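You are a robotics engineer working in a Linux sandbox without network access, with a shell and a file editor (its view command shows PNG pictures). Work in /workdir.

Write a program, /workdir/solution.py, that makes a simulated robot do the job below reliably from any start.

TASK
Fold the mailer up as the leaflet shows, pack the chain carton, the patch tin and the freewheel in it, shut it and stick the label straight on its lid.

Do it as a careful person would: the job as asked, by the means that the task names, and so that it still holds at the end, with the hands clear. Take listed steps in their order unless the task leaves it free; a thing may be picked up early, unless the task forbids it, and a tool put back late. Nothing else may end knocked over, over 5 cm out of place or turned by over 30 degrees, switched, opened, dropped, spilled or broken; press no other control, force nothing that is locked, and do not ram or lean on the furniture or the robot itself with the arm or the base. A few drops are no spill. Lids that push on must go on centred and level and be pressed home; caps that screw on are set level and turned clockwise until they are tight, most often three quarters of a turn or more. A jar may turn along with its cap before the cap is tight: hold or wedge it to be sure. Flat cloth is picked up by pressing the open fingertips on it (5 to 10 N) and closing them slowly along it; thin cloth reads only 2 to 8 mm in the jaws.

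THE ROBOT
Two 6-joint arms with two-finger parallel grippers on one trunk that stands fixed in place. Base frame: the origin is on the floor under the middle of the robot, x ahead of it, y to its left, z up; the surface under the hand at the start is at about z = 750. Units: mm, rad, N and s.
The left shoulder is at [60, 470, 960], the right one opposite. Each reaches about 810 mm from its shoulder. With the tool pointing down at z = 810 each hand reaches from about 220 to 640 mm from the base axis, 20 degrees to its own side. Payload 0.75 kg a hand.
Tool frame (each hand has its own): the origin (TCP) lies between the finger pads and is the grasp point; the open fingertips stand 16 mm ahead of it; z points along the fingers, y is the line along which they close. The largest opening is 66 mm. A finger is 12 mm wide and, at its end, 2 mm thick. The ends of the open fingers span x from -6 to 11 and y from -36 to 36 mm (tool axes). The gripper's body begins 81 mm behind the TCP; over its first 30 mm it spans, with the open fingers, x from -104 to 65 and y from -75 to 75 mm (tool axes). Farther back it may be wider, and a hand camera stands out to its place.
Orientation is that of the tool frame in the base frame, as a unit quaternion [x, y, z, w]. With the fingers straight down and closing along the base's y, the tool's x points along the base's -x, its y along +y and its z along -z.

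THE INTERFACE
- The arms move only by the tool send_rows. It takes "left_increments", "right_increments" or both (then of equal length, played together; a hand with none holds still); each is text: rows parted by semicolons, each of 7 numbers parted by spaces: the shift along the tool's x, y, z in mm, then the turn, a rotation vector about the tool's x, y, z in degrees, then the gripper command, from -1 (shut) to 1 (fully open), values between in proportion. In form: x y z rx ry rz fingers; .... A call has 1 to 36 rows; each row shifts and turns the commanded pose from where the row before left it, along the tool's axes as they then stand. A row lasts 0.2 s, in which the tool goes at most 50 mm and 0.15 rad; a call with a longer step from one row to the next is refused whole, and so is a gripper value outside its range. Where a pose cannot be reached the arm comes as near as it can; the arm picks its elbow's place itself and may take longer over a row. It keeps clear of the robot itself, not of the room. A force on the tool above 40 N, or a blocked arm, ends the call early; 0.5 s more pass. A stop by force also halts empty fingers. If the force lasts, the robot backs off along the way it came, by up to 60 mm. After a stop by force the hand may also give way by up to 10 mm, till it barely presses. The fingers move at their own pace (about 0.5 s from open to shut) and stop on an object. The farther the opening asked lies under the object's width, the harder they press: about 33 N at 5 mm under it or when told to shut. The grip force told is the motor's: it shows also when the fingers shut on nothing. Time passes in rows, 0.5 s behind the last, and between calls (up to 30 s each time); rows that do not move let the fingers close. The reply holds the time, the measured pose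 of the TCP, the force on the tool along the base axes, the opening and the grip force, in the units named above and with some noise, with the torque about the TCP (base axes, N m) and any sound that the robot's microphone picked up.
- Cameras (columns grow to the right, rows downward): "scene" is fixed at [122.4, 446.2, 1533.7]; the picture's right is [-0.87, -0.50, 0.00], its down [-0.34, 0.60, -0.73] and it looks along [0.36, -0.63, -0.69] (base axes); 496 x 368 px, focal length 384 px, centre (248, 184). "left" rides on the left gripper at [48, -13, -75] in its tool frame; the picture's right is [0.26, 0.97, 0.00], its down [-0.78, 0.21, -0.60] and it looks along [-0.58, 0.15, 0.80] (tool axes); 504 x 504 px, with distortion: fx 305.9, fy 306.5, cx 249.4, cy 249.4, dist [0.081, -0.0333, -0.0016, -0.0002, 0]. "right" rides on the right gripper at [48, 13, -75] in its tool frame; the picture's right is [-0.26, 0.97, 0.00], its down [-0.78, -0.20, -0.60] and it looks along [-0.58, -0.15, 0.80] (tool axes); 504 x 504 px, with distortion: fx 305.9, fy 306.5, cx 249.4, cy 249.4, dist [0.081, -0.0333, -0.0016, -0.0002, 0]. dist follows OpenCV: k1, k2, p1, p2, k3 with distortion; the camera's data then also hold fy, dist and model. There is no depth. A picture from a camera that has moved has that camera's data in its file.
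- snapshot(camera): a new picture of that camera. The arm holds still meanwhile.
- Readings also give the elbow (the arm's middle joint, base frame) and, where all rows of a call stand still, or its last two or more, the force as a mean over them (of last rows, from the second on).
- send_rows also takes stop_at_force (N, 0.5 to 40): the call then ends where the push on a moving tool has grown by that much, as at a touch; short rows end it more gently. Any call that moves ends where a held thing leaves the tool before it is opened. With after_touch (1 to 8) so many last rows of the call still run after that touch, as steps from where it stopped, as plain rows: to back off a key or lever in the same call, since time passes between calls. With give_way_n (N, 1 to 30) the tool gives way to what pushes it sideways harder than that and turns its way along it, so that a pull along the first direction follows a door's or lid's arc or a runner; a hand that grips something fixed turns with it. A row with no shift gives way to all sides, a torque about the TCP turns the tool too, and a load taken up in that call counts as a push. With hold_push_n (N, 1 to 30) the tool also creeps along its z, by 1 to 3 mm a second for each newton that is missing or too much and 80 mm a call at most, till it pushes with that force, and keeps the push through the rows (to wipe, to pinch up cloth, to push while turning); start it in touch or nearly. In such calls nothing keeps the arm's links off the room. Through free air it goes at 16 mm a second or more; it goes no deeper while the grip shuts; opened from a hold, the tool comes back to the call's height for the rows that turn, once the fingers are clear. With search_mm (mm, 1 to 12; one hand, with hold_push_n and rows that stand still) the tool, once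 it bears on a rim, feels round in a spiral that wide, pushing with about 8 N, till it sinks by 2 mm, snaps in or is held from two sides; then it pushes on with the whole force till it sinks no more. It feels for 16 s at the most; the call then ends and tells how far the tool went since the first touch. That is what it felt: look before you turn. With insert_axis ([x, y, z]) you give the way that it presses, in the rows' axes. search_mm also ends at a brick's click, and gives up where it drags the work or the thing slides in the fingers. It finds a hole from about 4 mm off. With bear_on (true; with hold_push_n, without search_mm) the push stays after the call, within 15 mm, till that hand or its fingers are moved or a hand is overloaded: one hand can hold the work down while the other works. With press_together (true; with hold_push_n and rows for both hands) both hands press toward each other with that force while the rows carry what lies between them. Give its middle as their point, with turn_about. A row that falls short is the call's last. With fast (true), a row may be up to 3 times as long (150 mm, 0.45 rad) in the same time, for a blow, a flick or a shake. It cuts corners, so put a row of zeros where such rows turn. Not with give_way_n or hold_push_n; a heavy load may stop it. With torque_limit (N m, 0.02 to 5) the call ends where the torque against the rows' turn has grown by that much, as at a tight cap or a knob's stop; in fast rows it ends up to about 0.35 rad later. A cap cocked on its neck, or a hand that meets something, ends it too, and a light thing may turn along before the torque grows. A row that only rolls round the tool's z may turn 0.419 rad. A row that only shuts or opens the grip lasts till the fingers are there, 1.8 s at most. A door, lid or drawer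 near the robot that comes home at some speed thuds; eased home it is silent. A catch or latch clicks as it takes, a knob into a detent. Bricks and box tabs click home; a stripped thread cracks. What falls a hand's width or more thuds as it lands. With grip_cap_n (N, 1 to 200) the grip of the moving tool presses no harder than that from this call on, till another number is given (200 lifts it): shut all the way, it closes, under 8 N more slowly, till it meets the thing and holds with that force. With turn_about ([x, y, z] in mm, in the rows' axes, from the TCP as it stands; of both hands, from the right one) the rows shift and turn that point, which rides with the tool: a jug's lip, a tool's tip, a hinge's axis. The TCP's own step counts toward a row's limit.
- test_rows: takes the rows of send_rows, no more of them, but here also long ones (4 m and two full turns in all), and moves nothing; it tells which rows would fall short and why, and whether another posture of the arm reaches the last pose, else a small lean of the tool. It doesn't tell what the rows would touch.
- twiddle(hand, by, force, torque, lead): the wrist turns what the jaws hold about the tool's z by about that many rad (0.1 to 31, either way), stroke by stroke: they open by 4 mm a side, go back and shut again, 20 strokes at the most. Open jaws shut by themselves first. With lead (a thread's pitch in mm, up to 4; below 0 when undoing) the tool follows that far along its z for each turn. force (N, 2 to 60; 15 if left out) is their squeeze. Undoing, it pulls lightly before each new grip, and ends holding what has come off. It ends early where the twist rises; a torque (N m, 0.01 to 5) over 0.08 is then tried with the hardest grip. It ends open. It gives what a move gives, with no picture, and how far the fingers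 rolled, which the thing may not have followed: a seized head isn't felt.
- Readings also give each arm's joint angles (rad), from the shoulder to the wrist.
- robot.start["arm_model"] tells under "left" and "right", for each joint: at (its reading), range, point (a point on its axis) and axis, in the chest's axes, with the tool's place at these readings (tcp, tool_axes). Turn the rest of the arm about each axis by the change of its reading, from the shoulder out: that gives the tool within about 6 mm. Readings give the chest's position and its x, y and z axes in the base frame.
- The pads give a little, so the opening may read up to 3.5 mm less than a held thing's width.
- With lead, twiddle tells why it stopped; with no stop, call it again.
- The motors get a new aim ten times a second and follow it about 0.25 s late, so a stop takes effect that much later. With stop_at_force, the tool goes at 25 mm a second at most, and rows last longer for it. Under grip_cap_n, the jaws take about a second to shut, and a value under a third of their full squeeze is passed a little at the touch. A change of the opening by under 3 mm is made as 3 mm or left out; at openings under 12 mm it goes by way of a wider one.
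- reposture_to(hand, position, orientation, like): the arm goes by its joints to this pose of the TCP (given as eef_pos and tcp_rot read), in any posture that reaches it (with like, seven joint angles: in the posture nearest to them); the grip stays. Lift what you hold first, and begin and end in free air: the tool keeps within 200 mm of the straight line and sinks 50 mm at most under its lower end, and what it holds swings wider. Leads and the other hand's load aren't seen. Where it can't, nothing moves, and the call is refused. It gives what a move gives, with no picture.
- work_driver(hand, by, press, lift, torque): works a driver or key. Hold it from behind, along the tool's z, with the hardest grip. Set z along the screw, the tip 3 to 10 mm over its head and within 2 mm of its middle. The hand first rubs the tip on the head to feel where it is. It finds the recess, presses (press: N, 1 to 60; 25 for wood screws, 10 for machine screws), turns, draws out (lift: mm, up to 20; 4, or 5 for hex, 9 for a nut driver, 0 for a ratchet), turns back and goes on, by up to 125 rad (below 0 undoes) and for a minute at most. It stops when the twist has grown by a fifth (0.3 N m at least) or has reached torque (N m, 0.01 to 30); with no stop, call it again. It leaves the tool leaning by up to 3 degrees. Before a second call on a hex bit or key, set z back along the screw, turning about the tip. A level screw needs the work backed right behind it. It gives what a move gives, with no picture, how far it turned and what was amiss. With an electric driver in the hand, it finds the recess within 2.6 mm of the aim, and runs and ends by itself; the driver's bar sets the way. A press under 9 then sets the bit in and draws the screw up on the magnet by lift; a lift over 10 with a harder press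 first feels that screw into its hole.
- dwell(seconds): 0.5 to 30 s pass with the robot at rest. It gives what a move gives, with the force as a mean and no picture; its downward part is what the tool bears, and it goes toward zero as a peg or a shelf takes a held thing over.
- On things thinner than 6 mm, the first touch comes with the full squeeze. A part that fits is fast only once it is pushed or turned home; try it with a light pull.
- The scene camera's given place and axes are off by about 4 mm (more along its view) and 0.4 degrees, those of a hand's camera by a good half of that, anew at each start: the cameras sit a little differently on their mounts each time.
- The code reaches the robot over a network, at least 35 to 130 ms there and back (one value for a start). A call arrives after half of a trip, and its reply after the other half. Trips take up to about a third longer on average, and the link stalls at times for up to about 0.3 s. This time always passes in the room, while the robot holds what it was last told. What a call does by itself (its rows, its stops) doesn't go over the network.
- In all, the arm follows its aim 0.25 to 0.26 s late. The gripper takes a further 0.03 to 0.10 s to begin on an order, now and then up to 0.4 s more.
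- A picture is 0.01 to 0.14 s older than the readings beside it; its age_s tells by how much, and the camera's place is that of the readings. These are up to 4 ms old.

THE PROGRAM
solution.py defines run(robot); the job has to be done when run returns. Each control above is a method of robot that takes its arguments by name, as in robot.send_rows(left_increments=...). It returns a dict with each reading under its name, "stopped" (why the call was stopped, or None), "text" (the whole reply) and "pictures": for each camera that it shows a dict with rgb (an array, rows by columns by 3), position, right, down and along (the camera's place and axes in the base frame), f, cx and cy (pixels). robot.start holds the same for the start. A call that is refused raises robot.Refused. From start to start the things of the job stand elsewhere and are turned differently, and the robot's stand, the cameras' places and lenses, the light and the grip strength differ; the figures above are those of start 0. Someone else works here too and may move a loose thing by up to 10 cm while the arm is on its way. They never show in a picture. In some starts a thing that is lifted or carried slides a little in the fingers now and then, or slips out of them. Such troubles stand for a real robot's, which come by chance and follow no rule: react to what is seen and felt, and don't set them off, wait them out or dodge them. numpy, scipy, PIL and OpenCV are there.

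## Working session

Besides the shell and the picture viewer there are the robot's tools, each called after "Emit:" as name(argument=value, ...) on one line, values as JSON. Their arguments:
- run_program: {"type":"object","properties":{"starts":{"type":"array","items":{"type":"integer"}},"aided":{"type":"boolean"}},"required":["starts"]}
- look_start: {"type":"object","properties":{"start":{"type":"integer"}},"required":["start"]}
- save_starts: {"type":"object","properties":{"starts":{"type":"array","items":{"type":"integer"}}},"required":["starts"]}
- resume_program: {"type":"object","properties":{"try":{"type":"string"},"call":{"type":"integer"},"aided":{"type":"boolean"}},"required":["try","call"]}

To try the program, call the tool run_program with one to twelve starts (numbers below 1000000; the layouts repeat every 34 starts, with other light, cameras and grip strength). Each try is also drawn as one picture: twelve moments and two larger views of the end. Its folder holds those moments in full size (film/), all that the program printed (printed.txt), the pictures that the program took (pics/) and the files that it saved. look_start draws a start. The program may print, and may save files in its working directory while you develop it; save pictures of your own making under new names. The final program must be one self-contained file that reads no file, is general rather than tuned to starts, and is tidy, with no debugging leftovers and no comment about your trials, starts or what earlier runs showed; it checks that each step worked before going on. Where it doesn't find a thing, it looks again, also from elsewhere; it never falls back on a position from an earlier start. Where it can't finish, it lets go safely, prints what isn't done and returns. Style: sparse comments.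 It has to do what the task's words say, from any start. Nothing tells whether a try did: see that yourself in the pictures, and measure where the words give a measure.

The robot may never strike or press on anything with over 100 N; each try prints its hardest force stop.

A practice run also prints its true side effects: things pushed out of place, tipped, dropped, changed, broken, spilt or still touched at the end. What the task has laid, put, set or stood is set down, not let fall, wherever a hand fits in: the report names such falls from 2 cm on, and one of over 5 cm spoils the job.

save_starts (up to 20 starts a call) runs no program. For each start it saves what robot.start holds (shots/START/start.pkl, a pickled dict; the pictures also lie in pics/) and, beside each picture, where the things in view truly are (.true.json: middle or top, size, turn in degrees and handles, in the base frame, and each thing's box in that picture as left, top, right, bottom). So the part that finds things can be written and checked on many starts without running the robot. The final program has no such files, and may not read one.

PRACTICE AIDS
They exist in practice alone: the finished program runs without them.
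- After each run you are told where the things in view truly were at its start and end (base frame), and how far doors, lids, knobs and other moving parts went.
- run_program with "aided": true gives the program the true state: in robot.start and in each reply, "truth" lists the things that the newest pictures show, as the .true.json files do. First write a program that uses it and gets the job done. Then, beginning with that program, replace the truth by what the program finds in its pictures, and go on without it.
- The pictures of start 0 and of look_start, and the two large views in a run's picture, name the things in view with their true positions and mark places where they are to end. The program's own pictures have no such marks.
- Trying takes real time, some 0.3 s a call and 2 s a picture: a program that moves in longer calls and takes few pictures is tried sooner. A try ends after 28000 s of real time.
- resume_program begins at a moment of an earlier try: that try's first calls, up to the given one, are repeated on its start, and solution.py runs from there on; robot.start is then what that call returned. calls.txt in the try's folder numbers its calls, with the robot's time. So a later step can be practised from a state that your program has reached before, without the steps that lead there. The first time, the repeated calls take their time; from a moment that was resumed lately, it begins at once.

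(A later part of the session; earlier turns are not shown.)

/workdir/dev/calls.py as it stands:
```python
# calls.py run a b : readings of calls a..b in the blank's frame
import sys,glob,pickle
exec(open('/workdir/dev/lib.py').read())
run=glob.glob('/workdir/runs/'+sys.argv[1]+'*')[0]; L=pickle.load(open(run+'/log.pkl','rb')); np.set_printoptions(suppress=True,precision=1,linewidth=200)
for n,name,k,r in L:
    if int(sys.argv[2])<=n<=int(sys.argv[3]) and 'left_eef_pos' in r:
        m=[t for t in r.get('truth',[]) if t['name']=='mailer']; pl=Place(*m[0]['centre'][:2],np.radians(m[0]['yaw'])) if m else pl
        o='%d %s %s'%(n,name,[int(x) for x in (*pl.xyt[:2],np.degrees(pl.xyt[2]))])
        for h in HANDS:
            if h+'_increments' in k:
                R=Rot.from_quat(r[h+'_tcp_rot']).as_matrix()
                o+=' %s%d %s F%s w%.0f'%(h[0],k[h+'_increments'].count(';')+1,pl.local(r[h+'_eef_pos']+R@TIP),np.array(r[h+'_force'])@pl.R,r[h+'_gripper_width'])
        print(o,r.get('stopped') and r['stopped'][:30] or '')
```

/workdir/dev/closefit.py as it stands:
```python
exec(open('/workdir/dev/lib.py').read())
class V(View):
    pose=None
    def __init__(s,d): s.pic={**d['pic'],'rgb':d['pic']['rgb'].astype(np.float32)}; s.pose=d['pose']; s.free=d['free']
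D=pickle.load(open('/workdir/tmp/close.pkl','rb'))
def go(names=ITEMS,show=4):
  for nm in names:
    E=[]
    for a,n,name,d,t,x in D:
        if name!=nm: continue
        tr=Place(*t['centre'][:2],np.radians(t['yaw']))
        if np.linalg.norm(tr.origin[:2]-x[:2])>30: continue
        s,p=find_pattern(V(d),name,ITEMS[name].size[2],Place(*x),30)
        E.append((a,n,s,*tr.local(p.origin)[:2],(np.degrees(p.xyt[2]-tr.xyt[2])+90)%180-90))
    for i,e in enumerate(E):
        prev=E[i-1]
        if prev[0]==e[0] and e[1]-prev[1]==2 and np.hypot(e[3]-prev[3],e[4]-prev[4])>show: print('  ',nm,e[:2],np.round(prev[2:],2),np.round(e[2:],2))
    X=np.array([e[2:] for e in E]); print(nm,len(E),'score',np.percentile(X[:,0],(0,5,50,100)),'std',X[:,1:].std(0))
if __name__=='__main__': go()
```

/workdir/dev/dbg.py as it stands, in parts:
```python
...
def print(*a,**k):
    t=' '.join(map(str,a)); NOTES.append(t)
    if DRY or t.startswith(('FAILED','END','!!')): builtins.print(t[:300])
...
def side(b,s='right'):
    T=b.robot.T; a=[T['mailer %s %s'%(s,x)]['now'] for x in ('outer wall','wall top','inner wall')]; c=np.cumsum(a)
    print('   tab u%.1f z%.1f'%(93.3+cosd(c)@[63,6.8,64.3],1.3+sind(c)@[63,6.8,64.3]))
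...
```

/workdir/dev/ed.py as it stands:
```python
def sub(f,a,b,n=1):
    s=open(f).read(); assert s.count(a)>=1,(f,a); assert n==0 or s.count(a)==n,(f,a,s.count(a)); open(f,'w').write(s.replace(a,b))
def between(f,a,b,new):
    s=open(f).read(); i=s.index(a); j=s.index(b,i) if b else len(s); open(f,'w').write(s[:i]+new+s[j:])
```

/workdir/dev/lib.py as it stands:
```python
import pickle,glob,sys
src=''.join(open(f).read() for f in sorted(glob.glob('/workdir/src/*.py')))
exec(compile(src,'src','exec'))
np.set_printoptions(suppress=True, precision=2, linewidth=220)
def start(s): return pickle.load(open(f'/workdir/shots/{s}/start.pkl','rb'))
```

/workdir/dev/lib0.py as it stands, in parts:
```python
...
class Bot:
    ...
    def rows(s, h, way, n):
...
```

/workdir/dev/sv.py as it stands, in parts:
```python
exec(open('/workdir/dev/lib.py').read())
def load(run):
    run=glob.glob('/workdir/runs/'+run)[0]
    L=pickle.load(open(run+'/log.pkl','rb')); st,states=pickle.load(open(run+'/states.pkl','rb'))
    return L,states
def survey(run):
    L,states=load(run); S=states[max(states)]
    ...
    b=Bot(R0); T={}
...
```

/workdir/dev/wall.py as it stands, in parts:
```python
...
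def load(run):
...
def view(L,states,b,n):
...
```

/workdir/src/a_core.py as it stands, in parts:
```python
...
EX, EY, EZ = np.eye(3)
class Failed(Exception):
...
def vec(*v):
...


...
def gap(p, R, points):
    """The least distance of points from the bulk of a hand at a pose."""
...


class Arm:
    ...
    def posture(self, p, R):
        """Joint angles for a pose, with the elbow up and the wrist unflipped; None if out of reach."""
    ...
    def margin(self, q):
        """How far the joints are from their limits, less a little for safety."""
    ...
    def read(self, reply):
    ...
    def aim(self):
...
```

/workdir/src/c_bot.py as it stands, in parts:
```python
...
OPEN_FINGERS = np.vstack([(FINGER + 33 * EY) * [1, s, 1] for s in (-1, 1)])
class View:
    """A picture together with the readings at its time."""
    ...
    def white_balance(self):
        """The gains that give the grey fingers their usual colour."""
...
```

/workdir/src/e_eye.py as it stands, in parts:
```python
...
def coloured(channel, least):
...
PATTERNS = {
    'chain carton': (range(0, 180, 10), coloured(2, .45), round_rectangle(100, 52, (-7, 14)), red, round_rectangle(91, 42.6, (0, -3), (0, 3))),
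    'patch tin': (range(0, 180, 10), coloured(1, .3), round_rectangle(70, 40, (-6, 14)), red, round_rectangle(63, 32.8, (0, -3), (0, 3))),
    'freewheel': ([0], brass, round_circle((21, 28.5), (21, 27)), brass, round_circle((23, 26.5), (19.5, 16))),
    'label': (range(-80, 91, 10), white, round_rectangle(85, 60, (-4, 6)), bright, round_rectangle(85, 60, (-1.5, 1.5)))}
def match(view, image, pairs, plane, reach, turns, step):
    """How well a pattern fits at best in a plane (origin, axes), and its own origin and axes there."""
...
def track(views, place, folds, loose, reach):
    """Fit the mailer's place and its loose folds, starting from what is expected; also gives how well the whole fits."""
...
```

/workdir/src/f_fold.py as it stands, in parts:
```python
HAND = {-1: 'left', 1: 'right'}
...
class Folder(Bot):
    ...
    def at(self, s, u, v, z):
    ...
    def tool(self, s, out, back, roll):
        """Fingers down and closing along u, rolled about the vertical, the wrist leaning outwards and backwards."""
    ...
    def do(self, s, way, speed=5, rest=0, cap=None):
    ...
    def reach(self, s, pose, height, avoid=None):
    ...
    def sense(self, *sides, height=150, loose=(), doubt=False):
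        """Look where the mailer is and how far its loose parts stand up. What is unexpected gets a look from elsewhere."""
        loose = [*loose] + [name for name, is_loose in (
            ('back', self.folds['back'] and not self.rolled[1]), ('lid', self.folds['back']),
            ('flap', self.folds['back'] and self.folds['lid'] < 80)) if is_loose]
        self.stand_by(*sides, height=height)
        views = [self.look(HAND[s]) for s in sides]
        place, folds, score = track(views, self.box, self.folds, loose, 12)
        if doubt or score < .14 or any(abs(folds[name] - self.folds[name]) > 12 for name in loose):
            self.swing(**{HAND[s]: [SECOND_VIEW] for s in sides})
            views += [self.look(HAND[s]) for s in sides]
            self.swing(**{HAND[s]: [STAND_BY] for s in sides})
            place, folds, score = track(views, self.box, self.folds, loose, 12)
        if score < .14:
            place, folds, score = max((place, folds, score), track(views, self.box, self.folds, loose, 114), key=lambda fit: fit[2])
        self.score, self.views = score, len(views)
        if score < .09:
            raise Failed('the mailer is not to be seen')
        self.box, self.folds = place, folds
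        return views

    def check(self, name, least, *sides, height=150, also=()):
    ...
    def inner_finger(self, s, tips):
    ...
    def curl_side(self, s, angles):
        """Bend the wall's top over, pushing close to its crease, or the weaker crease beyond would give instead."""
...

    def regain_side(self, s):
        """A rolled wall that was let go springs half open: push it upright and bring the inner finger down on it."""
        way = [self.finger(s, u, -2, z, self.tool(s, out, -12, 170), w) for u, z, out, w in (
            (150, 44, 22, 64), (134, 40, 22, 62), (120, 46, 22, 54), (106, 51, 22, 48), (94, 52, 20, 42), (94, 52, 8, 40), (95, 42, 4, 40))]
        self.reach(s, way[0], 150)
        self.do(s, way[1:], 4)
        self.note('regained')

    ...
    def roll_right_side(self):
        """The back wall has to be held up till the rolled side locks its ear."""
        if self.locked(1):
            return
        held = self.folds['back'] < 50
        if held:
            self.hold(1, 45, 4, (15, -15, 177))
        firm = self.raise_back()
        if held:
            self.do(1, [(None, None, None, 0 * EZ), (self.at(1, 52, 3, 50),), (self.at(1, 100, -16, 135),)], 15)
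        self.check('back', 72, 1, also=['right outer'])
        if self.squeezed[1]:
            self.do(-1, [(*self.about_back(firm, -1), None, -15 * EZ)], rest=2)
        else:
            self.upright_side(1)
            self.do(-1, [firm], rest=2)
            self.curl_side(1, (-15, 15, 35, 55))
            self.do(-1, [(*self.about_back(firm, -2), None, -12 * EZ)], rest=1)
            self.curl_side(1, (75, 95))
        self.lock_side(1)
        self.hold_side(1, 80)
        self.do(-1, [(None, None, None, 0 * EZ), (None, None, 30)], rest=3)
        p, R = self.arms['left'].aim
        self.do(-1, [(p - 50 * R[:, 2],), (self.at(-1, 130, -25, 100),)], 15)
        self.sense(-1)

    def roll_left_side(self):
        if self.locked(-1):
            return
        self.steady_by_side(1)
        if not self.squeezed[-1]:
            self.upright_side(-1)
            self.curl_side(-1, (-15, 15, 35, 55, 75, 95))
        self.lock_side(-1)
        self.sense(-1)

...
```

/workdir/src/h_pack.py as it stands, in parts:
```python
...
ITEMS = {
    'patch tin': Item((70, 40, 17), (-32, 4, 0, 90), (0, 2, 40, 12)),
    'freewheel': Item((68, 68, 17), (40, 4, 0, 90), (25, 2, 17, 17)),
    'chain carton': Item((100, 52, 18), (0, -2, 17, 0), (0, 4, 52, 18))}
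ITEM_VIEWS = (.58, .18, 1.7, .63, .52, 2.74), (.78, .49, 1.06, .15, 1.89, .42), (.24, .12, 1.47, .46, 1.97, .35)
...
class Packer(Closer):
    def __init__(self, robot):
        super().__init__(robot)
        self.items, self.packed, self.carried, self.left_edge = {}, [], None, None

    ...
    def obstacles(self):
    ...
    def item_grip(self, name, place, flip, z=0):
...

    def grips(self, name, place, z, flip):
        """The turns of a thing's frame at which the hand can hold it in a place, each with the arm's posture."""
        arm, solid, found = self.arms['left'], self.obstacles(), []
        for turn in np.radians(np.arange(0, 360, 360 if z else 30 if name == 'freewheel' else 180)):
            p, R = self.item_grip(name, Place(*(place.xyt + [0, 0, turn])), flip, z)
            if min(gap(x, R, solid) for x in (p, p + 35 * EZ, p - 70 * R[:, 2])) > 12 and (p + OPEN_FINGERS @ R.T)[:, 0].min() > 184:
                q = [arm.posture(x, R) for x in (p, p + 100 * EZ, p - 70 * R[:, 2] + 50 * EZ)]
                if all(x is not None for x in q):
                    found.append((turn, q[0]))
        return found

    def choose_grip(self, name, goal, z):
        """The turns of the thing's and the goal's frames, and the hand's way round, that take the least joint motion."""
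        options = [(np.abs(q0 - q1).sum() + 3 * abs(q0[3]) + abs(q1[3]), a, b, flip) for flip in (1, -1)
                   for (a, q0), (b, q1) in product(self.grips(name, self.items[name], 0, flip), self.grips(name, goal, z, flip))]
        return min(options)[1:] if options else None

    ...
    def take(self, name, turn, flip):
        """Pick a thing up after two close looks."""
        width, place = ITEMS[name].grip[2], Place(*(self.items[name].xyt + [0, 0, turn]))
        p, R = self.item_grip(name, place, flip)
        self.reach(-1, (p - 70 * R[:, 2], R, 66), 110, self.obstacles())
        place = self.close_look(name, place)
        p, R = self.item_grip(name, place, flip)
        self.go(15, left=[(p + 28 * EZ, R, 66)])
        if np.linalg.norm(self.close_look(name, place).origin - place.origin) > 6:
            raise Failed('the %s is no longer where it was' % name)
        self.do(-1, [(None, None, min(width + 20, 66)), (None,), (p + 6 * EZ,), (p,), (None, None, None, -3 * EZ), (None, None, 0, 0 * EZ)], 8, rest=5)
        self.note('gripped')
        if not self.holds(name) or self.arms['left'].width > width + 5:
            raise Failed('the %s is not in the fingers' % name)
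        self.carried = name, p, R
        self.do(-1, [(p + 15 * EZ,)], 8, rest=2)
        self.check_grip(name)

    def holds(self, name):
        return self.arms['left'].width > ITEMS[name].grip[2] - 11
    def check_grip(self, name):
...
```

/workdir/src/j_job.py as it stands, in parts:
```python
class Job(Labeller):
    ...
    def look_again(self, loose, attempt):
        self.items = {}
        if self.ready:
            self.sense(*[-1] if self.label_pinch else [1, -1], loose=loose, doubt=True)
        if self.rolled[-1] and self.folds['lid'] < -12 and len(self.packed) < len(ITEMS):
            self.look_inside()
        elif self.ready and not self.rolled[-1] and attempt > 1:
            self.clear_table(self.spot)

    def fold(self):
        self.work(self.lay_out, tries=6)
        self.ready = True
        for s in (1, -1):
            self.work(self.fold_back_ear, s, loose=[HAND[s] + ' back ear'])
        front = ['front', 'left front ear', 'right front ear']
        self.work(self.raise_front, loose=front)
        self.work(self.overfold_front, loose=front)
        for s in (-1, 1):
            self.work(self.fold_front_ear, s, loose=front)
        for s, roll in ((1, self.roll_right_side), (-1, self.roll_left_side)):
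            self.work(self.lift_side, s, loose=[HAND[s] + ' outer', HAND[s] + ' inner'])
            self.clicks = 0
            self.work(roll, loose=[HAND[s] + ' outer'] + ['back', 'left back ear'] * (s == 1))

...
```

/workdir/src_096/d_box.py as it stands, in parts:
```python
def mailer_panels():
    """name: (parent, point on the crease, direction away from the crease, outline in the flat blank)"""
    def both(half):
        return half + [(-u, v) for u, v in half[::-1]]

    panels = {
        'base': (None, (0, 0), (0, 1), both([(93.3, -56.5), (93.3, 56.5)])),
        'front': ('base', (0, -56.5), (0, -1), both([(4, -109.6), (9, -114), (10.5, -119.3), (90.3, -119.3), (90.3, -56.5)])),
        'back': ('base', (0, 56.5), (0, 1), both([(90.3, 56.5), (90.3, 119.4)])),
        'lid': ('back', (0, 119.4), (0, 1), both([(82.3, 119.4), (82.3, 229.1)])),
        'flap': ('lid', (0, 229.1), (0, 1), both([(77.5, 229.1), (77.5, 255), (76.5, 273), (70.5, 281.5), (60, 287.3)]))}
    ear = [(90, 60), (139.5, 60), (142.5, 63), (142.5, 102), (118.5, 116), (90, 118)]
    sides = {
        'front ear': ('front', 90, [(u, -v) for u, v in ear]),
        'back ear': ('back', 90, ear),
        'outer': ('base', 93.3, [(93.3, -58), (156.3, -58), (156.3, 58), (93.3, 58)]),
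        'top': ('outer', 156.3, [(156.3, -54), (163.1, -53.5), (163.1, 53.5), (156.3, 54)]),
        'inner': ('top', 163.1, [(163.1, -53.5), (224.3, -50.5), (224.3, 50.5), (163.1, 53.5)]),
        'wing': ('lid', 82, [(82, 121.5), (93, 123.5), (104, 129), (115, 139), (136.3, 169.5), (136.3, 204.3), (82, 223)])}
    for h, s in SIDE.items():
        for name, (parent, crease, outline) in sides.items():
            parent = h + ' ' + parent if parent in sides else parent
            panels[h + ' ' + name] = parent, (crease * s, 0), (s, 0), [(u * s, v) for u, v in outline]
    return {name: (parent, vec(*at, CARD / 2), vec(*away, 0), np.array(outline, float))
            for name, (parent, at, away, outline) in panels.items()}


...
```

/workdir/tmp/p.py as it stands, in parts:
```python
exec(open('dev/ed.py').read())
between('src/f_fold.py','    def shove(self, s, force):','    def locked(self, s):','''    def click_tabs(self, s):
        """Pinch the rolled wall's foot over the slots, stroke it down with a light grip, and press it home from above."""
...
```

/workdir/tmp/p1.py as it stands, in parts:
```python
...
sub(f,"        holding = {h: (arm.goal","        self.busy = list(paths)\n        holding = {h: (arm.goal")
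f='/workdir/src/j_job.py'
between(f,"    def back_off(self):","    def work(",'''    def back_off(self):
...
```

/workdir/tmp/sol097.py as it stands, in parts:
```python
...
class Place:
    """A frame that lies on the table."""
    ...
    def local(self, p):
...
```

```bash
cd /workdir && cat dev/closeset.py; python dev/calls.py 114_start175 169 176 | cut -c1-200; python dev/calls.py 114_start173 150 158 | cut -c1-200;  python dev/calls.py 114_start173 181 188 | cut -c1-200; ls dev/views*.py; sed -n 1,30p dev/wb.py
```

```text
# gathers close looks into tmp/close.pkl
import re
exec(open('/workdir/dev/wall.py').read().split("if __name__")[0])
out=[]
for run in sorted(glob.glob('/workdir/runs/110_*')+glob.glob('/workdir/runs/107_*')):
    ns=[int(l.split()[0]) for l in open(run+'/notes.txt') if re.match(r'\d+ close .* l \[',l)]
    if not ns: continue
    L,states,b=load(run)
    for n in ns:
        v=view(L,states,b,n); import copy; v.arm=copy.deepcopy(v.arm); T=states[n]['T']; p=v.arm.pose[0]
        name=min(ITEMS,key=lambda k:np.linalg.norm(vec(*T[k]['centre'])-(p+v.arm.pose[1][:,2]*20)))
        items={k:Place(*x[1]) for k,x in states[n]['mem']['items'].items()}
        if name in items: out.append((run[-12:],n,name,v,T[name],items[name].xyt))
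pickle.dump([(a,n,name,dict(pic={**v.pic,'rgb':v.pic['rgb'].astype(np.float16)},pose=v.pose,free=v.free),t,x) for a,n,name,v,t,x in out],open('/workdir/tmp/close.pkl','wb')); print(len(out))
170 send_rows [347, -28, -90] r27 [57.9 25.3 15.5] F[-1.2  2.8  3.4] w0 
171 send_rows [348, -27, -90] r7 [57.6 23.7  5.5] F[-3.6  4.8 15.7] w0 
172 send_rows [348, -27, -90] l16 [   7.6 -131.7   23.4] F[-1.2 -1.1  6.4] w0 
173 send_rows [350, -29, -90] l35 [  11.9 -115.9   30.9] F[5.3 3.8 0.2] w0 stopped in row 7 (right hand):
174 send_rows [355, -27, -92] l29 [ 14.9 -28.8  27.2] F[-10.4 -10.9  10.3] w0 r29 [57.5 20.6  5.5] F[ 4.6 -1.3 15.9] w0 
175 dwell [355, -27, -92] 
176 send_rows [355, -27, -92] l11 [ 12.1 -99.9  31.5] F[ 8.4  6.2 -3.2] w0 
150 send_rows [345, -28, -90] l20 [-126.   -74.5   17.2] F[2.  1.8 3.1] w58 
151 send_rows [345, -28, -90] l5 [-125.2  -75.3    5. ] F[-0.5  0.4 20.1] w58 
152 send_rows [345, -28, -90] l7 [-121.7  -74.3    4.4] F[-21.1  -6.8  18.1] w54 
153 send_rows [345, -28, -90] l14 [-117.6  -75.    22.2] F[-13.5  -1.3  -3.4] w54 
154 send_rows [345, -28, -90] l2 [-124.5  -77.1   22.5] F[ 8.5  5.3 -3.8] w58 
155 send_rows [345, -28, -90] l6 [-123.5  -75.     5. ] F[-9.6 -4.9 13.7] w59 
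156 send_rows [345, -28, -90] l7 [-124.3  -75.7    4.2] F[-21.7  -8.3  19.1] w53 
157 send_rows [345, -28, -90] l14 [-117.   -74.3   28. ] F[ 1.   3.9 -0.6] w48 
158 send_rows [346, -29, -90] l14 [-116.1  -75.4   23.1] F[3.6 2.3 1.3] w40 stopped in row 6 (left hand): 
181 send_rows [353, -29, -89] l7 [-96.1 -74.4  33.2] F[ 1.1 -0.3  0.8] w2 
182 send_rows [353, -29, -89] r10 [ 32.3 -31.7  14.1] F[ 4.7 -5.2  3.4] w0 
183 send_rows [354, -28, -89] r7 [ 33.  -32.    4.8] F[ 6.  -8.2 21.1] w0 
184 send_rows [363, -33, -94] l18 [-93.3 -32.6  32.2] F[-0.2 -0.7 14.2] w2 
185 send_rows [357, -28, -88] l27 [-125.3  -23.1   23.3] F[-5.  -2.5 -0.6] w2 stopped in row 11 (right hand)
186 send_rows [357, -32, -88] l17 [-129.   -89.6   18.7] F[-11.6  -5.8  -3.9] w2 r17 [ 33.5 -30.8   5.4] F[-2.2  5.8 22.4] w0 
187 dwell [358, -32, -88] 
188 send_rows [357, -32, -88] l3 [-124.2  -87.6   20.4] F[-2.5 -0.8  0.1] w50 
dev/views.py
dev/views1.py
dev/views2.py
dev/views3.py
src=open('/workdir/dev/wall.py').read().split("if __name__")[0]; exec(src)
def fingers(v):
    m=np.zeros(v.pic['rgb'].shape[:2],np.uint8)
    for s in (-1,1): cv2.fillConvexPoly(m,cv2.convexHull(project(v.pic,(FINGER+EY*v.width/2)*[1,s,1],v.eye).astype(np.int32)),1)
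    return cv2.erode(m,np.ones((15,15),np.uint8),borderValue=1)>0
seen=set(); D={}
for run in sorted(glob.glob('/workdir/runs/1[01]*_start*')+glob.glob('/workdir/runs/09[5-9]_*'))[::-1]:
    n=int(run.split('start')[1])
    if n in seen: continue
    try: L,states,b=load(run)
    except Exception: continue
    if L[0][0]!=0 or len(L)<20: continue
    seen.add(n); o='%3d'%n; t=L[0][3]['truth']; m=[x for x in t if x['name']=='mailer'][0]; pl=Place(*m['centre'][:2],np.radians(m['yaw']))
    D[n]=dict(L=L[:32],states={k:states[k] for k in range(1,32) if k in states})
    for h,ns in (('right',(3,5,7,9)),('left',(12,14,16,18))):
        F=[];C=[]
        for k in ns:
            try: v=view(L,states,b,k)
            except Exception: continue
            rgb=v.pic['rgb'].astype(float); px=rgb[fingers(v)]; px=px[px.sum(1)<np.percentile(px.sum(1),60)]; F.append(px.mean(0))
            C.append([np.nanmedian(v.flatten(rgb[...,c],pl.flat(grid(np.arange(-60,60,4),np.arange(-40,200,4))))) for c in range(3)])
        F,C=np.array(F),np.array(C); lf=np.log(F[:,:2]/F[:,2:]); lc=np.log(C[:,:2]/C[:,2:])
        o+=' | f %5.2f %5.2f sd%.2f b%3d c %5.2f %5.2f b%3d-%3d d %.2f %.2f'%(*lf.mean(0),lf.std(0).max(),F.mean(),*lc.mean(0),C[:,0].min(),C[:,0].max(),*(lc-lf).mean(0))
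    print(o,flush=True)
pickle.dump(D,open('/workdir/tmp/first.pkl','wb'))
```

```bash
cd /workdir && cat dev/senses.py; sed -n 1,25p dev/wall.py; cat dev/plan.py; du -sh runs; df -h /workdir | tail -1
```

```text
exec(open('/workdir/dev/sv.py').read())
import os
def senses(run):
    """(call, views, prior place, prior folds, true place, true folds)"""
    L,states=load(run); S=states[max(states)]; out=[]
    st=pickle.load(open(glob.glob('/workdir/runs/'+run)[0]+'/states.pkl','rb'))[0]
    st['pictures']={c:dict(p,rgb=np.zeros((2,2,3))) for c,p in st['pictures'].items()}
    class R0: start=st
    b=Bot(R0); views={}
    for h,a in b.arms.items(): a.offset,a.mount=S['arms'][h]['offset'],S['arms'][h]['mount']
    for n,name,k,r in L:
        if 'left_eef_pos' in r: b.update(r)
        if name=='snapshot': views[n]=View(r['pictures'][k['camera']],b.arms.get(k['camera']))
    for n,c,xyt,folds in S['V'].get('senses',[]):
        if n+1 in views and n-c+1 in views and n+1 in states:
            m=states[n+1]['mem']; out.append((n,[views[i] for i in range(n-c+1,n+1)],Place(*xyt),folds,Place(*m['box'][1]),m['folds'],views[n+1]))
    return out
def overlay(view,place,folds,col=(0,0,255),im=None):
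    if im is None: im=np.ascontiguousarray((255*(view.pic['rgb'][...,::-1]/255.)**.75).astype(np.uint8))
    P,_,seen=visible_edges(view.pose[0],place,folds,list(PANELS))
    for x in project(view.pic,P[seen],view.pose): cv2.circle(im,tuple(np.round(x*16).astype(int)),14,col,-1,cv2.LINE_AA,4)
    return im
def sheet(ims,c=3,k=1):
    while len(ims)%c: ims.append(ims[0]*0)
    cv2.imwrite('/workdir/tmp/m.png',cv2.resize(np.vstack([np.hstack(ims[i:i+c]) for i in range(0,len(ims),c)]),None,fx=k,fy=k,interpolation=cv2.INTER_AREA))
import sys,glob,json,pickle,time,numpy as np
src=open('/workdir/dev/plan.py').read().split('TRAY=')[0]; exec(src)
def load(run):
    L=pickle.load(open(run+'/log.pkl','rb')); st,states=pickle.load(open(run+'/states.pkl','rb'))
    S=L[0][3]; b=Job(type('R',(),{'start':S})); return L,states,b
def view(L,states,b,n):
    _,a,k,r=next(x for x in L if x[0]==n); h=k['camera']
    vars(b.arms[h]).update({k:v for k,v in states[n]['arms'][h].items()}); return View(r['pictures'][h],b.arms[h])
if __name__=='__main__':
    ims=[]
    for run in sys.argv[1:]:
        L,states,b=load('/workdir/runs/'+run); v=view(L,states,b,21)
        xs,ys=np.arange(220,600,3),np.arange(-400,-900,-3)
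        w,bl=table_colours([v],xs,ys); wood=((np.abs(w)<.17)&(bl>-.4)).any(0)
        P=Place(0,0,0).flat(grid(xs,ys),0); im=np.dstack([np.nan_to_num(v.flatten(v.pic['rgb'][...,c],P)) for c in (2,1,0)])
        im=np.hstack([im,np.dstack([wood*255]*3),np.dstack([np.nan_to_num(np.clip(w[0]*300+128,0,255))]*3)])
        ims.append(np.hstack([v.pic['rgb'][...,::-1],cv2.resize(im.astype(np.uint8),(1000,504))]))
    cv2.imwrite('/workdir/tmp/m.png',cv2.resize(np.vstack(ims),None,fx=.7,fy=.7,interpolation=cv2.INTER_AREA))
# offline check of the item planning: plan.py from to [seed]
import sys,glob,json,pickle,time,numpy as np
s={'__name__':'sol'}; exec(compile(''.join(open(f).read() for f in sorted(glob.glob('/workdir/src/*.py'))),'sol','exec'),s); globals().update({k:v for k,v in s.items() if k[0]!='_'})
TRAY={'front':90,'back':90,'lid':-31,**{h+' '+n:a for h in HANDS for n,a in (('outer',90),('top',86),('inner',94),('front ear',90),('back ear',90))}}
EDGE={}
for f in glob.glob('/workdir/runs/*_start*/notes.txt'):
    if int(f.split('/')[-2][:3])>=95:
        m=re.search(r'room (\d+) (\d+)',open(f).read())
        if m: EDGE[int(f.split('start')[1].split('/')[0])%34]=int(m.group(1)),int(m.group(2))
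def truth(n):
    T={}
    for f in glob.glob('/workdir/shots/%d/pics/*.true.json'%n):
        t=json.load(open(f))
        for x in t if isinstance(t,list) else [v for v in t.values() if isinstance(v,list)][0]: T[x['name']]=x
    return T
class Sim(Job):
    def survey(s): s.items=dict(s.real)
    def others(s,n): return [(footprint(o,p),0) for o,p in s.real.items() if o!=n] or [(np.array([[9e3,0,0]]),0)]
    def park(s,n,g):
        s.log.append('park %s (%d,%d) c%d'%(n[:2],*g.xyt[:2],min(99,clearance(n,g,s.others(n))))); s.bad|=clearance(n,g,s.others(n))<8; s.real[n]=s.items[n]=g
    def slide(s,n,g):
        c=min(clearance(n,at,s.others(n)) for at in course(s.real[n],g)[1:]); k=min(clearance(n,at,[(s.box.flat(BLANK_POINTS,0),0)]) for at in course(s.real[n],g)[1:]) if not s.folds['back'] else 99
        h=max(min(gap(at.origin+z*EZ,s.leaning(-1,at.origin)@rot(EZ,r),s.obstacles()) for at in course(s.real[n],g) for z in (17,57)) for r in (0,45,-45,90,-90))
        ok=all(s.arms['left'].posture(at.origin+z*EZ,s.leaning(-1,at.origin)) is not None for at in course(s.real[n],g)[::5] for z in (17,70))
        s.log.append('slide %s (%d,%d)->(%d,%d) c%d k%d h%d%s'%(n[:2],*s.real[n].xyt[:2],*g.xyt[:2],min(c,99),min(k,99),min(h,99),'' if ok else ' NOREACH')); s.bad|=c<0 or h<5 or not ok or k<0; s.real[n]=s.items[n]=g
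seed=int(sys.argv[3]) if len(sys.argv)>3 else 0
for n in range(int(sys.argv[1]),int(sys.argv[2])):
    rng=np.random.default_rng(seed*100+n); T=truth(n); S=pickle.load(open('/workdir/shots/%d/start.pkl'%n,'rb'))
    if any(k not in T for k in (*ITEMS,'mailer')): print(n,'no truth',[k for k in (*ITEMS,'mailer') if k not in T]); continue
    b=Sim(type('R',(),{'start':S})); P=lambda k:Place(*T[k]['centre'][:2],np.radians(T[k]['yaw']))
    b.real={k:P(k) for k in ITEMS}; b.box=P('mailer'); b.log=[]; b.bad=False
    back,b.left_edge=EDGE.get(n,(700,next(e for e in (292,344,395) if e>max(footprint(k,p)[:,1].max() for k,p in b.real.items())+5)))
    def shove():
        for _ in range(50):
            k=list(b.real)[rng.integers(len(b.real))]; a=rng.uniform(0,6.28); p=Place(*(b.real[k].xyt+[*rng.uniform(40,100)*vec(np.cos(a),np.sin(a)),rng.uniform(-.5,.5)])); F=footprint(k,p)
            if F[:,1].max()<b.left_edge and 205<F[:,0].min() and F[:,0].max()<720 and clearance(k,p,b.others(k)+[(b.box.flat(BLANK_POINTS,0) if not b.folds['back'] else outline_points(b.box,b.folds),0)])>10:
                b.real[k]=p; b.log.append('SHOVE %s (%d,%d,%d)'%(k[:2],*p.xyt[:2],np.degrees(p.xyt[2]))); return
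    b.spot=Place(min(back-298,348),-25,-np.pi/2); t=time.process_time()
    try:
        if seed%2: shove()
        b.clear_table(b.spot); b.log.append('|'); b.box=Place(350,-27,-np.pi/2); b.folds.update(TRAY)
        if seed and not seed%2: shove()
        b.survey()
        for k in ITEMS:
            for i in range(3):
                if b.choose_grip(k,b.berth(k),ITEMS[k].spot[2]+CARD): break
                b.draw_nearer(k)
            else: raise Failed('no grip '+k)
            if clearance(k,b.real[k],b.others(k))<8: b.log.append('TIGHT %s %d'%(k[:2],clearance(k,b.real[k],b.others(k))))
            del b.real[k],b.items[k]
    except Exception as e: b.log.append('FAILED %r'%e); b.bad=True
    print(n,'BAD' if b.bad else 'ok',b.left_edge,'%.0fs'%(time.process_time()-t),'; '.join(b.log)[:400],flush=True)
13G	runs
/dev/vda        252G   16G   66G  20% /
```

```bash
cd /workdir && cat > dev/backset.py <<'E'
# gathers the views of the check after raise_back into tmp/back.pkl
import re
exec(open('/workdir/dev/wall.py').read().split("if __name__")[0])
out=[]
for run in sorted(glob.glob('/workdir/runs/1*_start*')):
    try: N=open(run+'/notes.txt').read().split('\n')
    except Exception: continue
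    ns=[int(N[i+1].split()[0]) for i,l in enumerate(N) if ' eased ' in l and '==' in N[i+1] and 'err' in N[i+1]]
    if not ns: continue
    try: L,states,b=load(run)
    except Exception as e: print(run,repr(e)); continue
    S=states[max(states)]; ss=S['V']['senses']; n=ns[0]-1
    i=next((i for i,x in enumerate(ss) if x[0]==n),None)
    if not i: continue
    _,c,xyt,folds=ss[i]; vs=[]
    for k in range(n-6,n+1):
        if any(x[0]==k and x[1]=='snapshot' and x[2]['camera']=='right' for x in L):
            b.arms['right'].balance=View(L[0][3]['pictures']['right'],b.arms['right']).white_balance()*b.arms['right'].balance if 'balance' not in states[k]['arms']['right'] else 1
            v=view(L,states,b,k); vs.append(dict(pic={**v.pic,'rgb':v.pic['rgb'].astype(np.float16)},pose=v.pose,free=v.free))
    tr=lambda k:(lambda m:vec(*m['centre'][:2],np.radians(m['yaw'])))(states[k]['T']['mailer'])
    out.append((run[-12:],n,vs[-c:],xyt,folds,tr(n+1)+S['V']['d'],xyt-tr(ss[i-1][0]+1)-S['V']['d']))
pickle.dump(out,open('/workdir/tmp/back.pkl','wb')); print(len(out))
E
time python dev/backset.py
cat > dev/backfit.py <<'E'
exec(open('/workdir/dev/lib.py').read())
np.set_printoptions(suppress=True,precision=1,linewidth=200)
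class V(View):
    pose=None
    def __init__(s,d): s.pic={**d['pic'],'rgb':d['pic']['rgb'].astype(np.float32)}; s.pose=d['pose']; s.free=d['free']
D=pickle.load(open('/workdir/tmp/back.pkl','rb'))
def go(show=4):
    E=[];P=[]
    for a,n,vs,xyt,folds,tr,e0 in D:
        p,f,s=track([V(d) for d in vs[:1]],Place(*xyt),folds,['back','right outer','back','lid','flap'],12)
        e=(p.xyt-tr)*[1,1,57.3]; E.append(e); P.append((xyt-tr)*[1,1,57.3])
        if abs(e[1]+1)>show: print(a,n,len(vs),e,'%.2f'%s,'prior',P[-1],'e0',e0*[1,1,57.3],f['back'],f['right outer'])
    E,P=np.array(E),np.array(P); print('fit',E.mean(0),E.std(0),'prior',P.mean(0),P.std(0),np.abs(P).max(0),'mix',((E+P)/2).std(0))
if __name__=='__main__': go()
E
time python dev/backfit.py
```

```text
67
105_start105 258 1 [-2.8 -6.3  0.1] 0.23 prior [-2.8 -0.3  1.3] e0 [-1.8 -2.3  0.3] 90 50
107_start114 243 1 [-0.5 -7.5 -0.5] 0.27 prior [-2.  -2.  -0.5] e0 [ 0.  -2.  -0.5] 86 52
107_start120 273 1 [ 0.3  3.3 -0.4] 0.25 prior [ 1.8 -0.2 -0.9] e0 [-0.2 -1.2  0.1] 87 48
110_start127 254 1 [-2.1 -6.4 -0.4] 0.24 prior [-1.6  3.1 -1.7] e0 [-1.6  3.1 -0.7] 83 51
110_start128 237 1 [5.5 3.5 4.3] 0.14 prior [-1.  -0.5 -1.3] e0 [-1.  -0.5 -0.3] 88 42
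111_start164 235 1 [-1.  -7.5  0.5] 0.28 prior [-3.  -2.5 -0.3] e0 [-1.  -2.5 -0.3] 81 47
114_start198 235 1 [-0.5 -6.  -0.8] 0.23 prior [-1.  -2.  -1.3] e0 [-1.  -2.  -0.3] 90 52
fit [-0.6 -0.9  0.3] [1.3 2.6 0.8] prior [-1.1 -1.9 -0.6] [1.4 1.2 0.7] [6.  4.5 2.3] mix [1.1 1.4 0.6]
real	0m24.457s
user	0m16.550s
sys	0m2.274s

real	0m57.608s
user	0m57.193s
sys	0m0.498s
```

```bash
cd /workdir && cat > dev/sensestat.py <<'E'
import re,glob,pickle,numpy as np,collections
exec(open('/workdir/dev/lib.py').read())
np.set_printoptions(suppress=True,precision=1,linewidth=200)
R=collections.OrderedDict()
for run in sorted(glob.glob('/workdir/runs/1*_start*')):
    if int(run.split('/')[-1][:3])<105: continue
    try: N=open(run+'/notes.txt').read().split('\n'); st,states=pickle.load(open(run+'/states.pkl','rb'))
    except Exception: continue
    S=states[max(states)]
    if 'senses' not in S['V'] or 'd' not in S['V'] or min(states)>5: continue
    ss={x[0]:x for x in S['V']['senses']}; last=''; rows=[]
    for l in N:
        m=re.match(r'(\d+) == t\d+ v(\d) s([\d.-]+) err \[(.*?)\]',l)
        if m and int(m.group(1))-1 in ss and int(m.group(1)) in states:
            n=int(m.group(1)); t=states[n]['T']['mailer']; tr=vec(*t['centre'][:2],np.radians(t['yaw']))+S['V']['d']
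            e=vec(*map(float,m.group(4).split())); p=(ss[n-1][2]-tr)*[1,1,57.3]
            if not last.startswith('!!') and np.abs(e).max()<14: rows.append((last,int(m.group(2)),e,p))
            last='=='+last
        else:
            m=re.match(r'(\d+) ([a-z]+( [a-z]+)?)',l); last=m.group(2) if m else l[:2]
    if len(rows)<10: continue
    bias=np.median([e for k,v,e,p in rows if v>1],0)
    for k,v,e,p in rows: R.setdefault(k,[]).append((v,e-bias,p-bias))
for k,r in R.items():
    if len(r)>15:
        v=np.array([x[0] for x in r]); E=np.array([x[1] for x in r]); P=np.array([x[2] for x in r]); rms=lambda X:np.sqrt((X**2).mean(0))
        print('%-14s n%3d v%d fit'%(k,len(r),np.median(v)),rms(E),np.abs(E).max(0),'prior',rms(P),'mix',rms((E+P)/2))
E
python dev/sensestat.py
```

```text
pressed r      n 51 v2 fit [0.6 0.8 0.3] [1.5 2.  0.7] prior [1.7 1.3 0.4] mix [0.9 0.8 0.3]
pressed l      n 51 v2 fit [0.5 0.8 0.3] [2.  2.  0.8] prior [2.5 1.2 0.5] mix [1.3 0.8 0.4]
raise l        n 51 v2 fit [0.5 0.7 0.3] [1.6 1.8 0.8] prior [1.6 2.  1.1] mix [0.9 1.1 0.6]
over l         n 52 v2 fit [0.5 0.7 0.3] [1.5 1.7 0.8] prior [2.2 1.5 0.7] mix [1.1 0.9 0.4]
ear over       n102 v2 fit [0.6 0.7 0.4] [1.5 2.2 1. ] prior [1.6 2.2 0.5] mix [1.  1.1 0.4]
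side r         n 52 v2 fit [0.7 0.8 0.3] [2.  1.5 0.7] prior [2.  1.3 0.3] mix [1.3 0.8 0.3]
eased l        n 54 v1 fit [1.9 2.9 0.7] [6.3 9.8 4.2] prior [1.9 1.5 1.1] mix [1.6 1.5 0.7]
               n100 v1 fit [1.1 2.1 0.5] [2.3 6.8 2. ] prior [2.9 2.2 1. ] mix [1.8 1.8 0.6]
side l         n 50 v2 fit [2.3 3.5 0.8] [5.7 9.5 2.5] prior [3.1 3.8 1. ] mix [2.6 3.4 0.7]
pinch l        n103 v1 fit [0.6 0.8 0.4] [1.5 3.  1. ] prior [2.1 3.2 0.6] mix [1.  1.7 0.4]
gripped l      n147 v1 fit [0.6 0.8 0.4] [2.  2.8 1.1] prior [0.5 0.7 0.3] mix [0.5 0.6 0.3]
down           n147 v2 fit [0.5 0.7 0.3] [1.5 2.5 1. ] prior [0.7 1.2 0.4] mix [0.5 0.8 0.3]
guide r        n 53 v1 fit [0.8 1.5 0.4] [2.2 3.  0.8] prior [2.1 2.3 1.5] mix [1.1 0.9 0.8]
wing l         n 53 v1 fit [0.6 1.4 0.4] [2.  3.2 1. ] prior [1.7 1.7 0.6] mix [1.  1.4 0.4]
wings in       n 52 v1 fit [1.  1.4 0.5] [2.  7.8 1.3] prior [2.5 2.3 0.9] mix [1.7 1.5 0.6]
shut r         n 47 v2 fit [0.9 1.  0.4] [1.5 3.3 0.8] prior [1.2 2.8 0.9] mix [0.7 1.6 0.6]
pinch r        n 36 v1 fit [1.  3.2 0.5] [ 2.5 11.5  1.3] prior [0.8 0.9 0.4] mix [0.7 1.8 0.4]
out r          n 34 v2 fit [0.8 1.4 0.4] [1.5 4.  0.7] prior [1.  4.4 0.6] mix [0.7 2.2 0.4]
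==shut r       n 19 v2 fit [0.6 1.  0.3] [1.1 2.  0.6] prior [ 5.2 14.7  1.6] mix [2.4 7.5 0.8]
```

```bash
cd /workdir && cp -r src src_114 && python - <<'E'
exec(open('dev/ed.py').read())
# grips
sub('src/h_pack.py',"self.items, self.packed, self.carried, self.left_edge = {}, [], None, None","self.items, self.packed, self.botched, self.carried, self.left_edge = {}, [], [], None, None")
between('src/h_pack.py',"    def grips(self","    def choose_grip",'''    def grips(self, name, place, z, flip):
        """The turns of a thing's frame at which the hand can hold it in a place, each with the arm's posture.
        A grip that has failed twice is left out."""
        arm, solid, found = self.arms['left'], self.obstacles(), []
        for turn in np.radians(np.arange(0, 360, 360 if z else 30 if name == 'freewheel' else 180)):
            p, R = self.item_grip(name, Place(*(place.xyt + [0, 0, turn])), flip, z)
            if sum(np.linalg.norm(p - p0) < 15 and np.trace(R @ R0.T) > 2.8 for p0, R0 in self.botched) > 1:
                continue
            if min(gap(x, R, solid) for x in (p, p + 35 * EZ, p - 70 * R[:, 2])) > 12 and (p + OPEN_FINGERS @ R.T)[:, 0].min() > 184:
                q = [arm.posture(x, R) for x in (p, p + 100 * EZ, p - 70 * R[:, 2] + 50 * EZ)]
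                if all(x is not None for x in q) and (z or arm.margin(q[0]) > .04):
                    found.append((turn, q[0]))
        return found

''')
sub('src/h_pack.py',"""        p, R = self.item_grip(name, place, flip)
        self.reach(-1, (p - 70""","""        p, R = self.item_grip(name, place, flip)
        self.botched.append((p, R))
        self.reach(-1, (p - 70""")
sub('src/h_pack.py',"""        self.do(-1, [(p + 15 * EZ,)], 8, rest=2)
        self.check_grip(name)
""","""        self.do(-1, [(p + 15 * EZ,)], 8, rest=2)
        self.check_grip(name)
        self.botched.pop()
""")
# curl
sub('src/f_fold.py',"""    def regain_side(self, s):""","""    def finish_curl(self, s):
        \"\"\"A finger that stays high is wedged on the unbent wall, and goes again further in.\"\"\"
        arm = self.arms[HAND[s]]
        for attempt in range(3):
            self.curl_side(s, (75, 95))
            if arm.pose[0][2] - arm.aim[0][2] < 6.5:
                return
            self.do(s, [(*self.inner_finger(s, [(100, 82, 12, 56)])[0], 0 * EZ)], 5)
            self.box = Place(*self.at(s, -5, 0, 0)[:2], self.box.xyt[2])
            self.curl_side(s, (-15, 15, 35, 55))
        raise Failed('the top of the side does not bend')

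    def regain_side(self, s):""")
sub('src/f_fold.py',"            self.curl_side(1, (75, 95))\n","            self.finish_curl(1)\n")
sub('src/f_fold.py',"            self.curl_side(-1, (-15, 15, 35, 55, 75, 95))\n","            self.curl_side(-1, (-15, 15, 35, 55))\n            self.finish_curl(-1)\n")
sub('src/f_fold.py',"""        self.check('back', 72, 1, also=['right outer'])
""","""        before = self.box
        self.check('back', 72, 1, also=['right outer'])
        # The pinched ear keeps the mailer from sliding sideways
        self.box = Place(*before(before.local(self.box.origin) * EY)[:2], self.box.xyt[2])
""")
# tipped
sub('src/d_box.py',"'base': (None, (0, 0), (0, 1),","'base': (None, (0, 56.5), (0, 1),")
sub('src/f_fold.py',"""        self.score, self.views = score, len(views)
""","""        if doubt and self.folds['right outer'] and not self.rolled[1]:
            tipped = [track(views, self.box, {**self.folds, 'base': -a, 'back': a, 'lid': 0, 'flap': 0}, (), 60) for a in range(12, 57, 11)]
            place, folds, score = max((place, folds, score), *tipped, key=lambda fit: fit[2])
        self.score, self.views = score, len(views)
""")
sub('src/j_job.py',"""        if self.rolled[-1] and self.folds['lid'] < -12 and""","""        if self.folds['base']:
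            self.right_mailer(loose)
        elif self.rolled[-1] and self.folds['lid'] < -12 and""")
sub('src/j_job.py',"""    def fold(self):""","""    def right_mailer(self, loose):
        \"\"\"Let go with its back wall half bent, the mailer may tip onto its lid. Press it down by its flat side.\"\"\"
        self.folds['base'] = 0
        self.reach(-1, (self.at(-1, 135, 12, 80), self.tool(-1, 25, 0, -130), 0), 150)
        self.do(-1, [(self.at(-1, 135, 12, 5),), (None, None, None, -8 * EZ)], 4)
        self.sense(1, loose=loose, doubt=True)

    def fold(self):""")
E
sed -i "s#/workdir/runs/110_\*')+glob.glob('/workdir/runs/107_\*')#/workdir/runs/11[014]_*')#" dev/closeset.py; python dev/closeset.py; cat > tmp/t4.py <<'E'
exec(open('/workdir/dev/closefit.py').read().replace("if __name__=='__main__': go()",""))
for th in (.45,.35,.28,.2):
    P=list(PATTERNS['chain carton']); P[1]=coloured(2,th); PATTERNS['chain carton']=tuple(P); print(th); go(['chain carton'])
for th in (.3,.22,.15):
    P=list(PATTERNS['patch tin']); P[1]=coloured(1,th); PATTERNS['patch tin']=tuple(P); print(th); go(['patch tin'])
go(['freewheel'])
E
python tmp/t4.py
```

```text
300
0.45
   chain carton ('114_start179', 54) [ 1.07 -5.74  3.19  2.  ] [  0.   -30.69   0.46  11.  ]
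   chain carton ('114_start179', 75) [1.2  3.01 3.35 2.  ] [ 0.   -9.84  6.12 11.  ]
   chain carton ('114_start179', 96) [ 1.1  -5.54  3.19  2.  ] [  0.   -30.69   0.46  11.  ]
   chain carton ('114_start179', 117) [ 1.11 -5.58  3.2   0.  ] [  0.   -30.83   5.76  -9.  ]
   chain carton ('114_start179', 138) [ 1.07 -5.94  3.19  2.  ] [  0.   -30.8    6.45  -9.  ]
chain carton 124 score [0.   1.07 1.59 1.84] std [6.51 4.25 2.22]
0.35
   chain carton ('114_start179', 54) [1.45 2.26 3.53 2.  ] [  0.95 -11.83   3.08   2.  ]
   chain carton ('114_start179', 75) [1.43 2.21 3.53 2.  ] [  0.94 -12.29   3.28   0.  ]
   chain carton ('114_start179', 96) [1.39 2.76 3.54 2.  ] [ 0.93 -6.24  3.18  2.  ]
   chain carton ('114_start179', 117) [1.44 2.21 3.53 2.  ] [ 0.92 -6.28  3.18  2.  ]
   chain carton ('114_start179', 138) [1.38 2.76 3.34 2.  ] [ 0.94 -6.24  3.18  2.  ]
chain carton 124 score [0.92 1.35 1.6  1.84] std [4.07 4.2  0.92]
0.28
chain carton 124 score [1.18 1.35 1.6  1.84] std [3.76 4.21 0.93]
0.2
chain carton 124 score [1.25 1.35 1.6  1.84] std [3.76 4.22 0.93]
0.3
patch tin 48 score [1.32 1.52 1.71 1.88] std [3.08 3.35 0.76]
0.22
patch tin 48 score [1.46 1.54 1.71 1.88] std [3.08 3.35 0.76]
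0.15
patch tin 48 score [1.46 1.59 1.71 1.88] std [3.13 3.37 0.75]
freewheel 123 score [1.25 1.52 1.67 2.  ] std [ 3.67  3.61 50.77]
```

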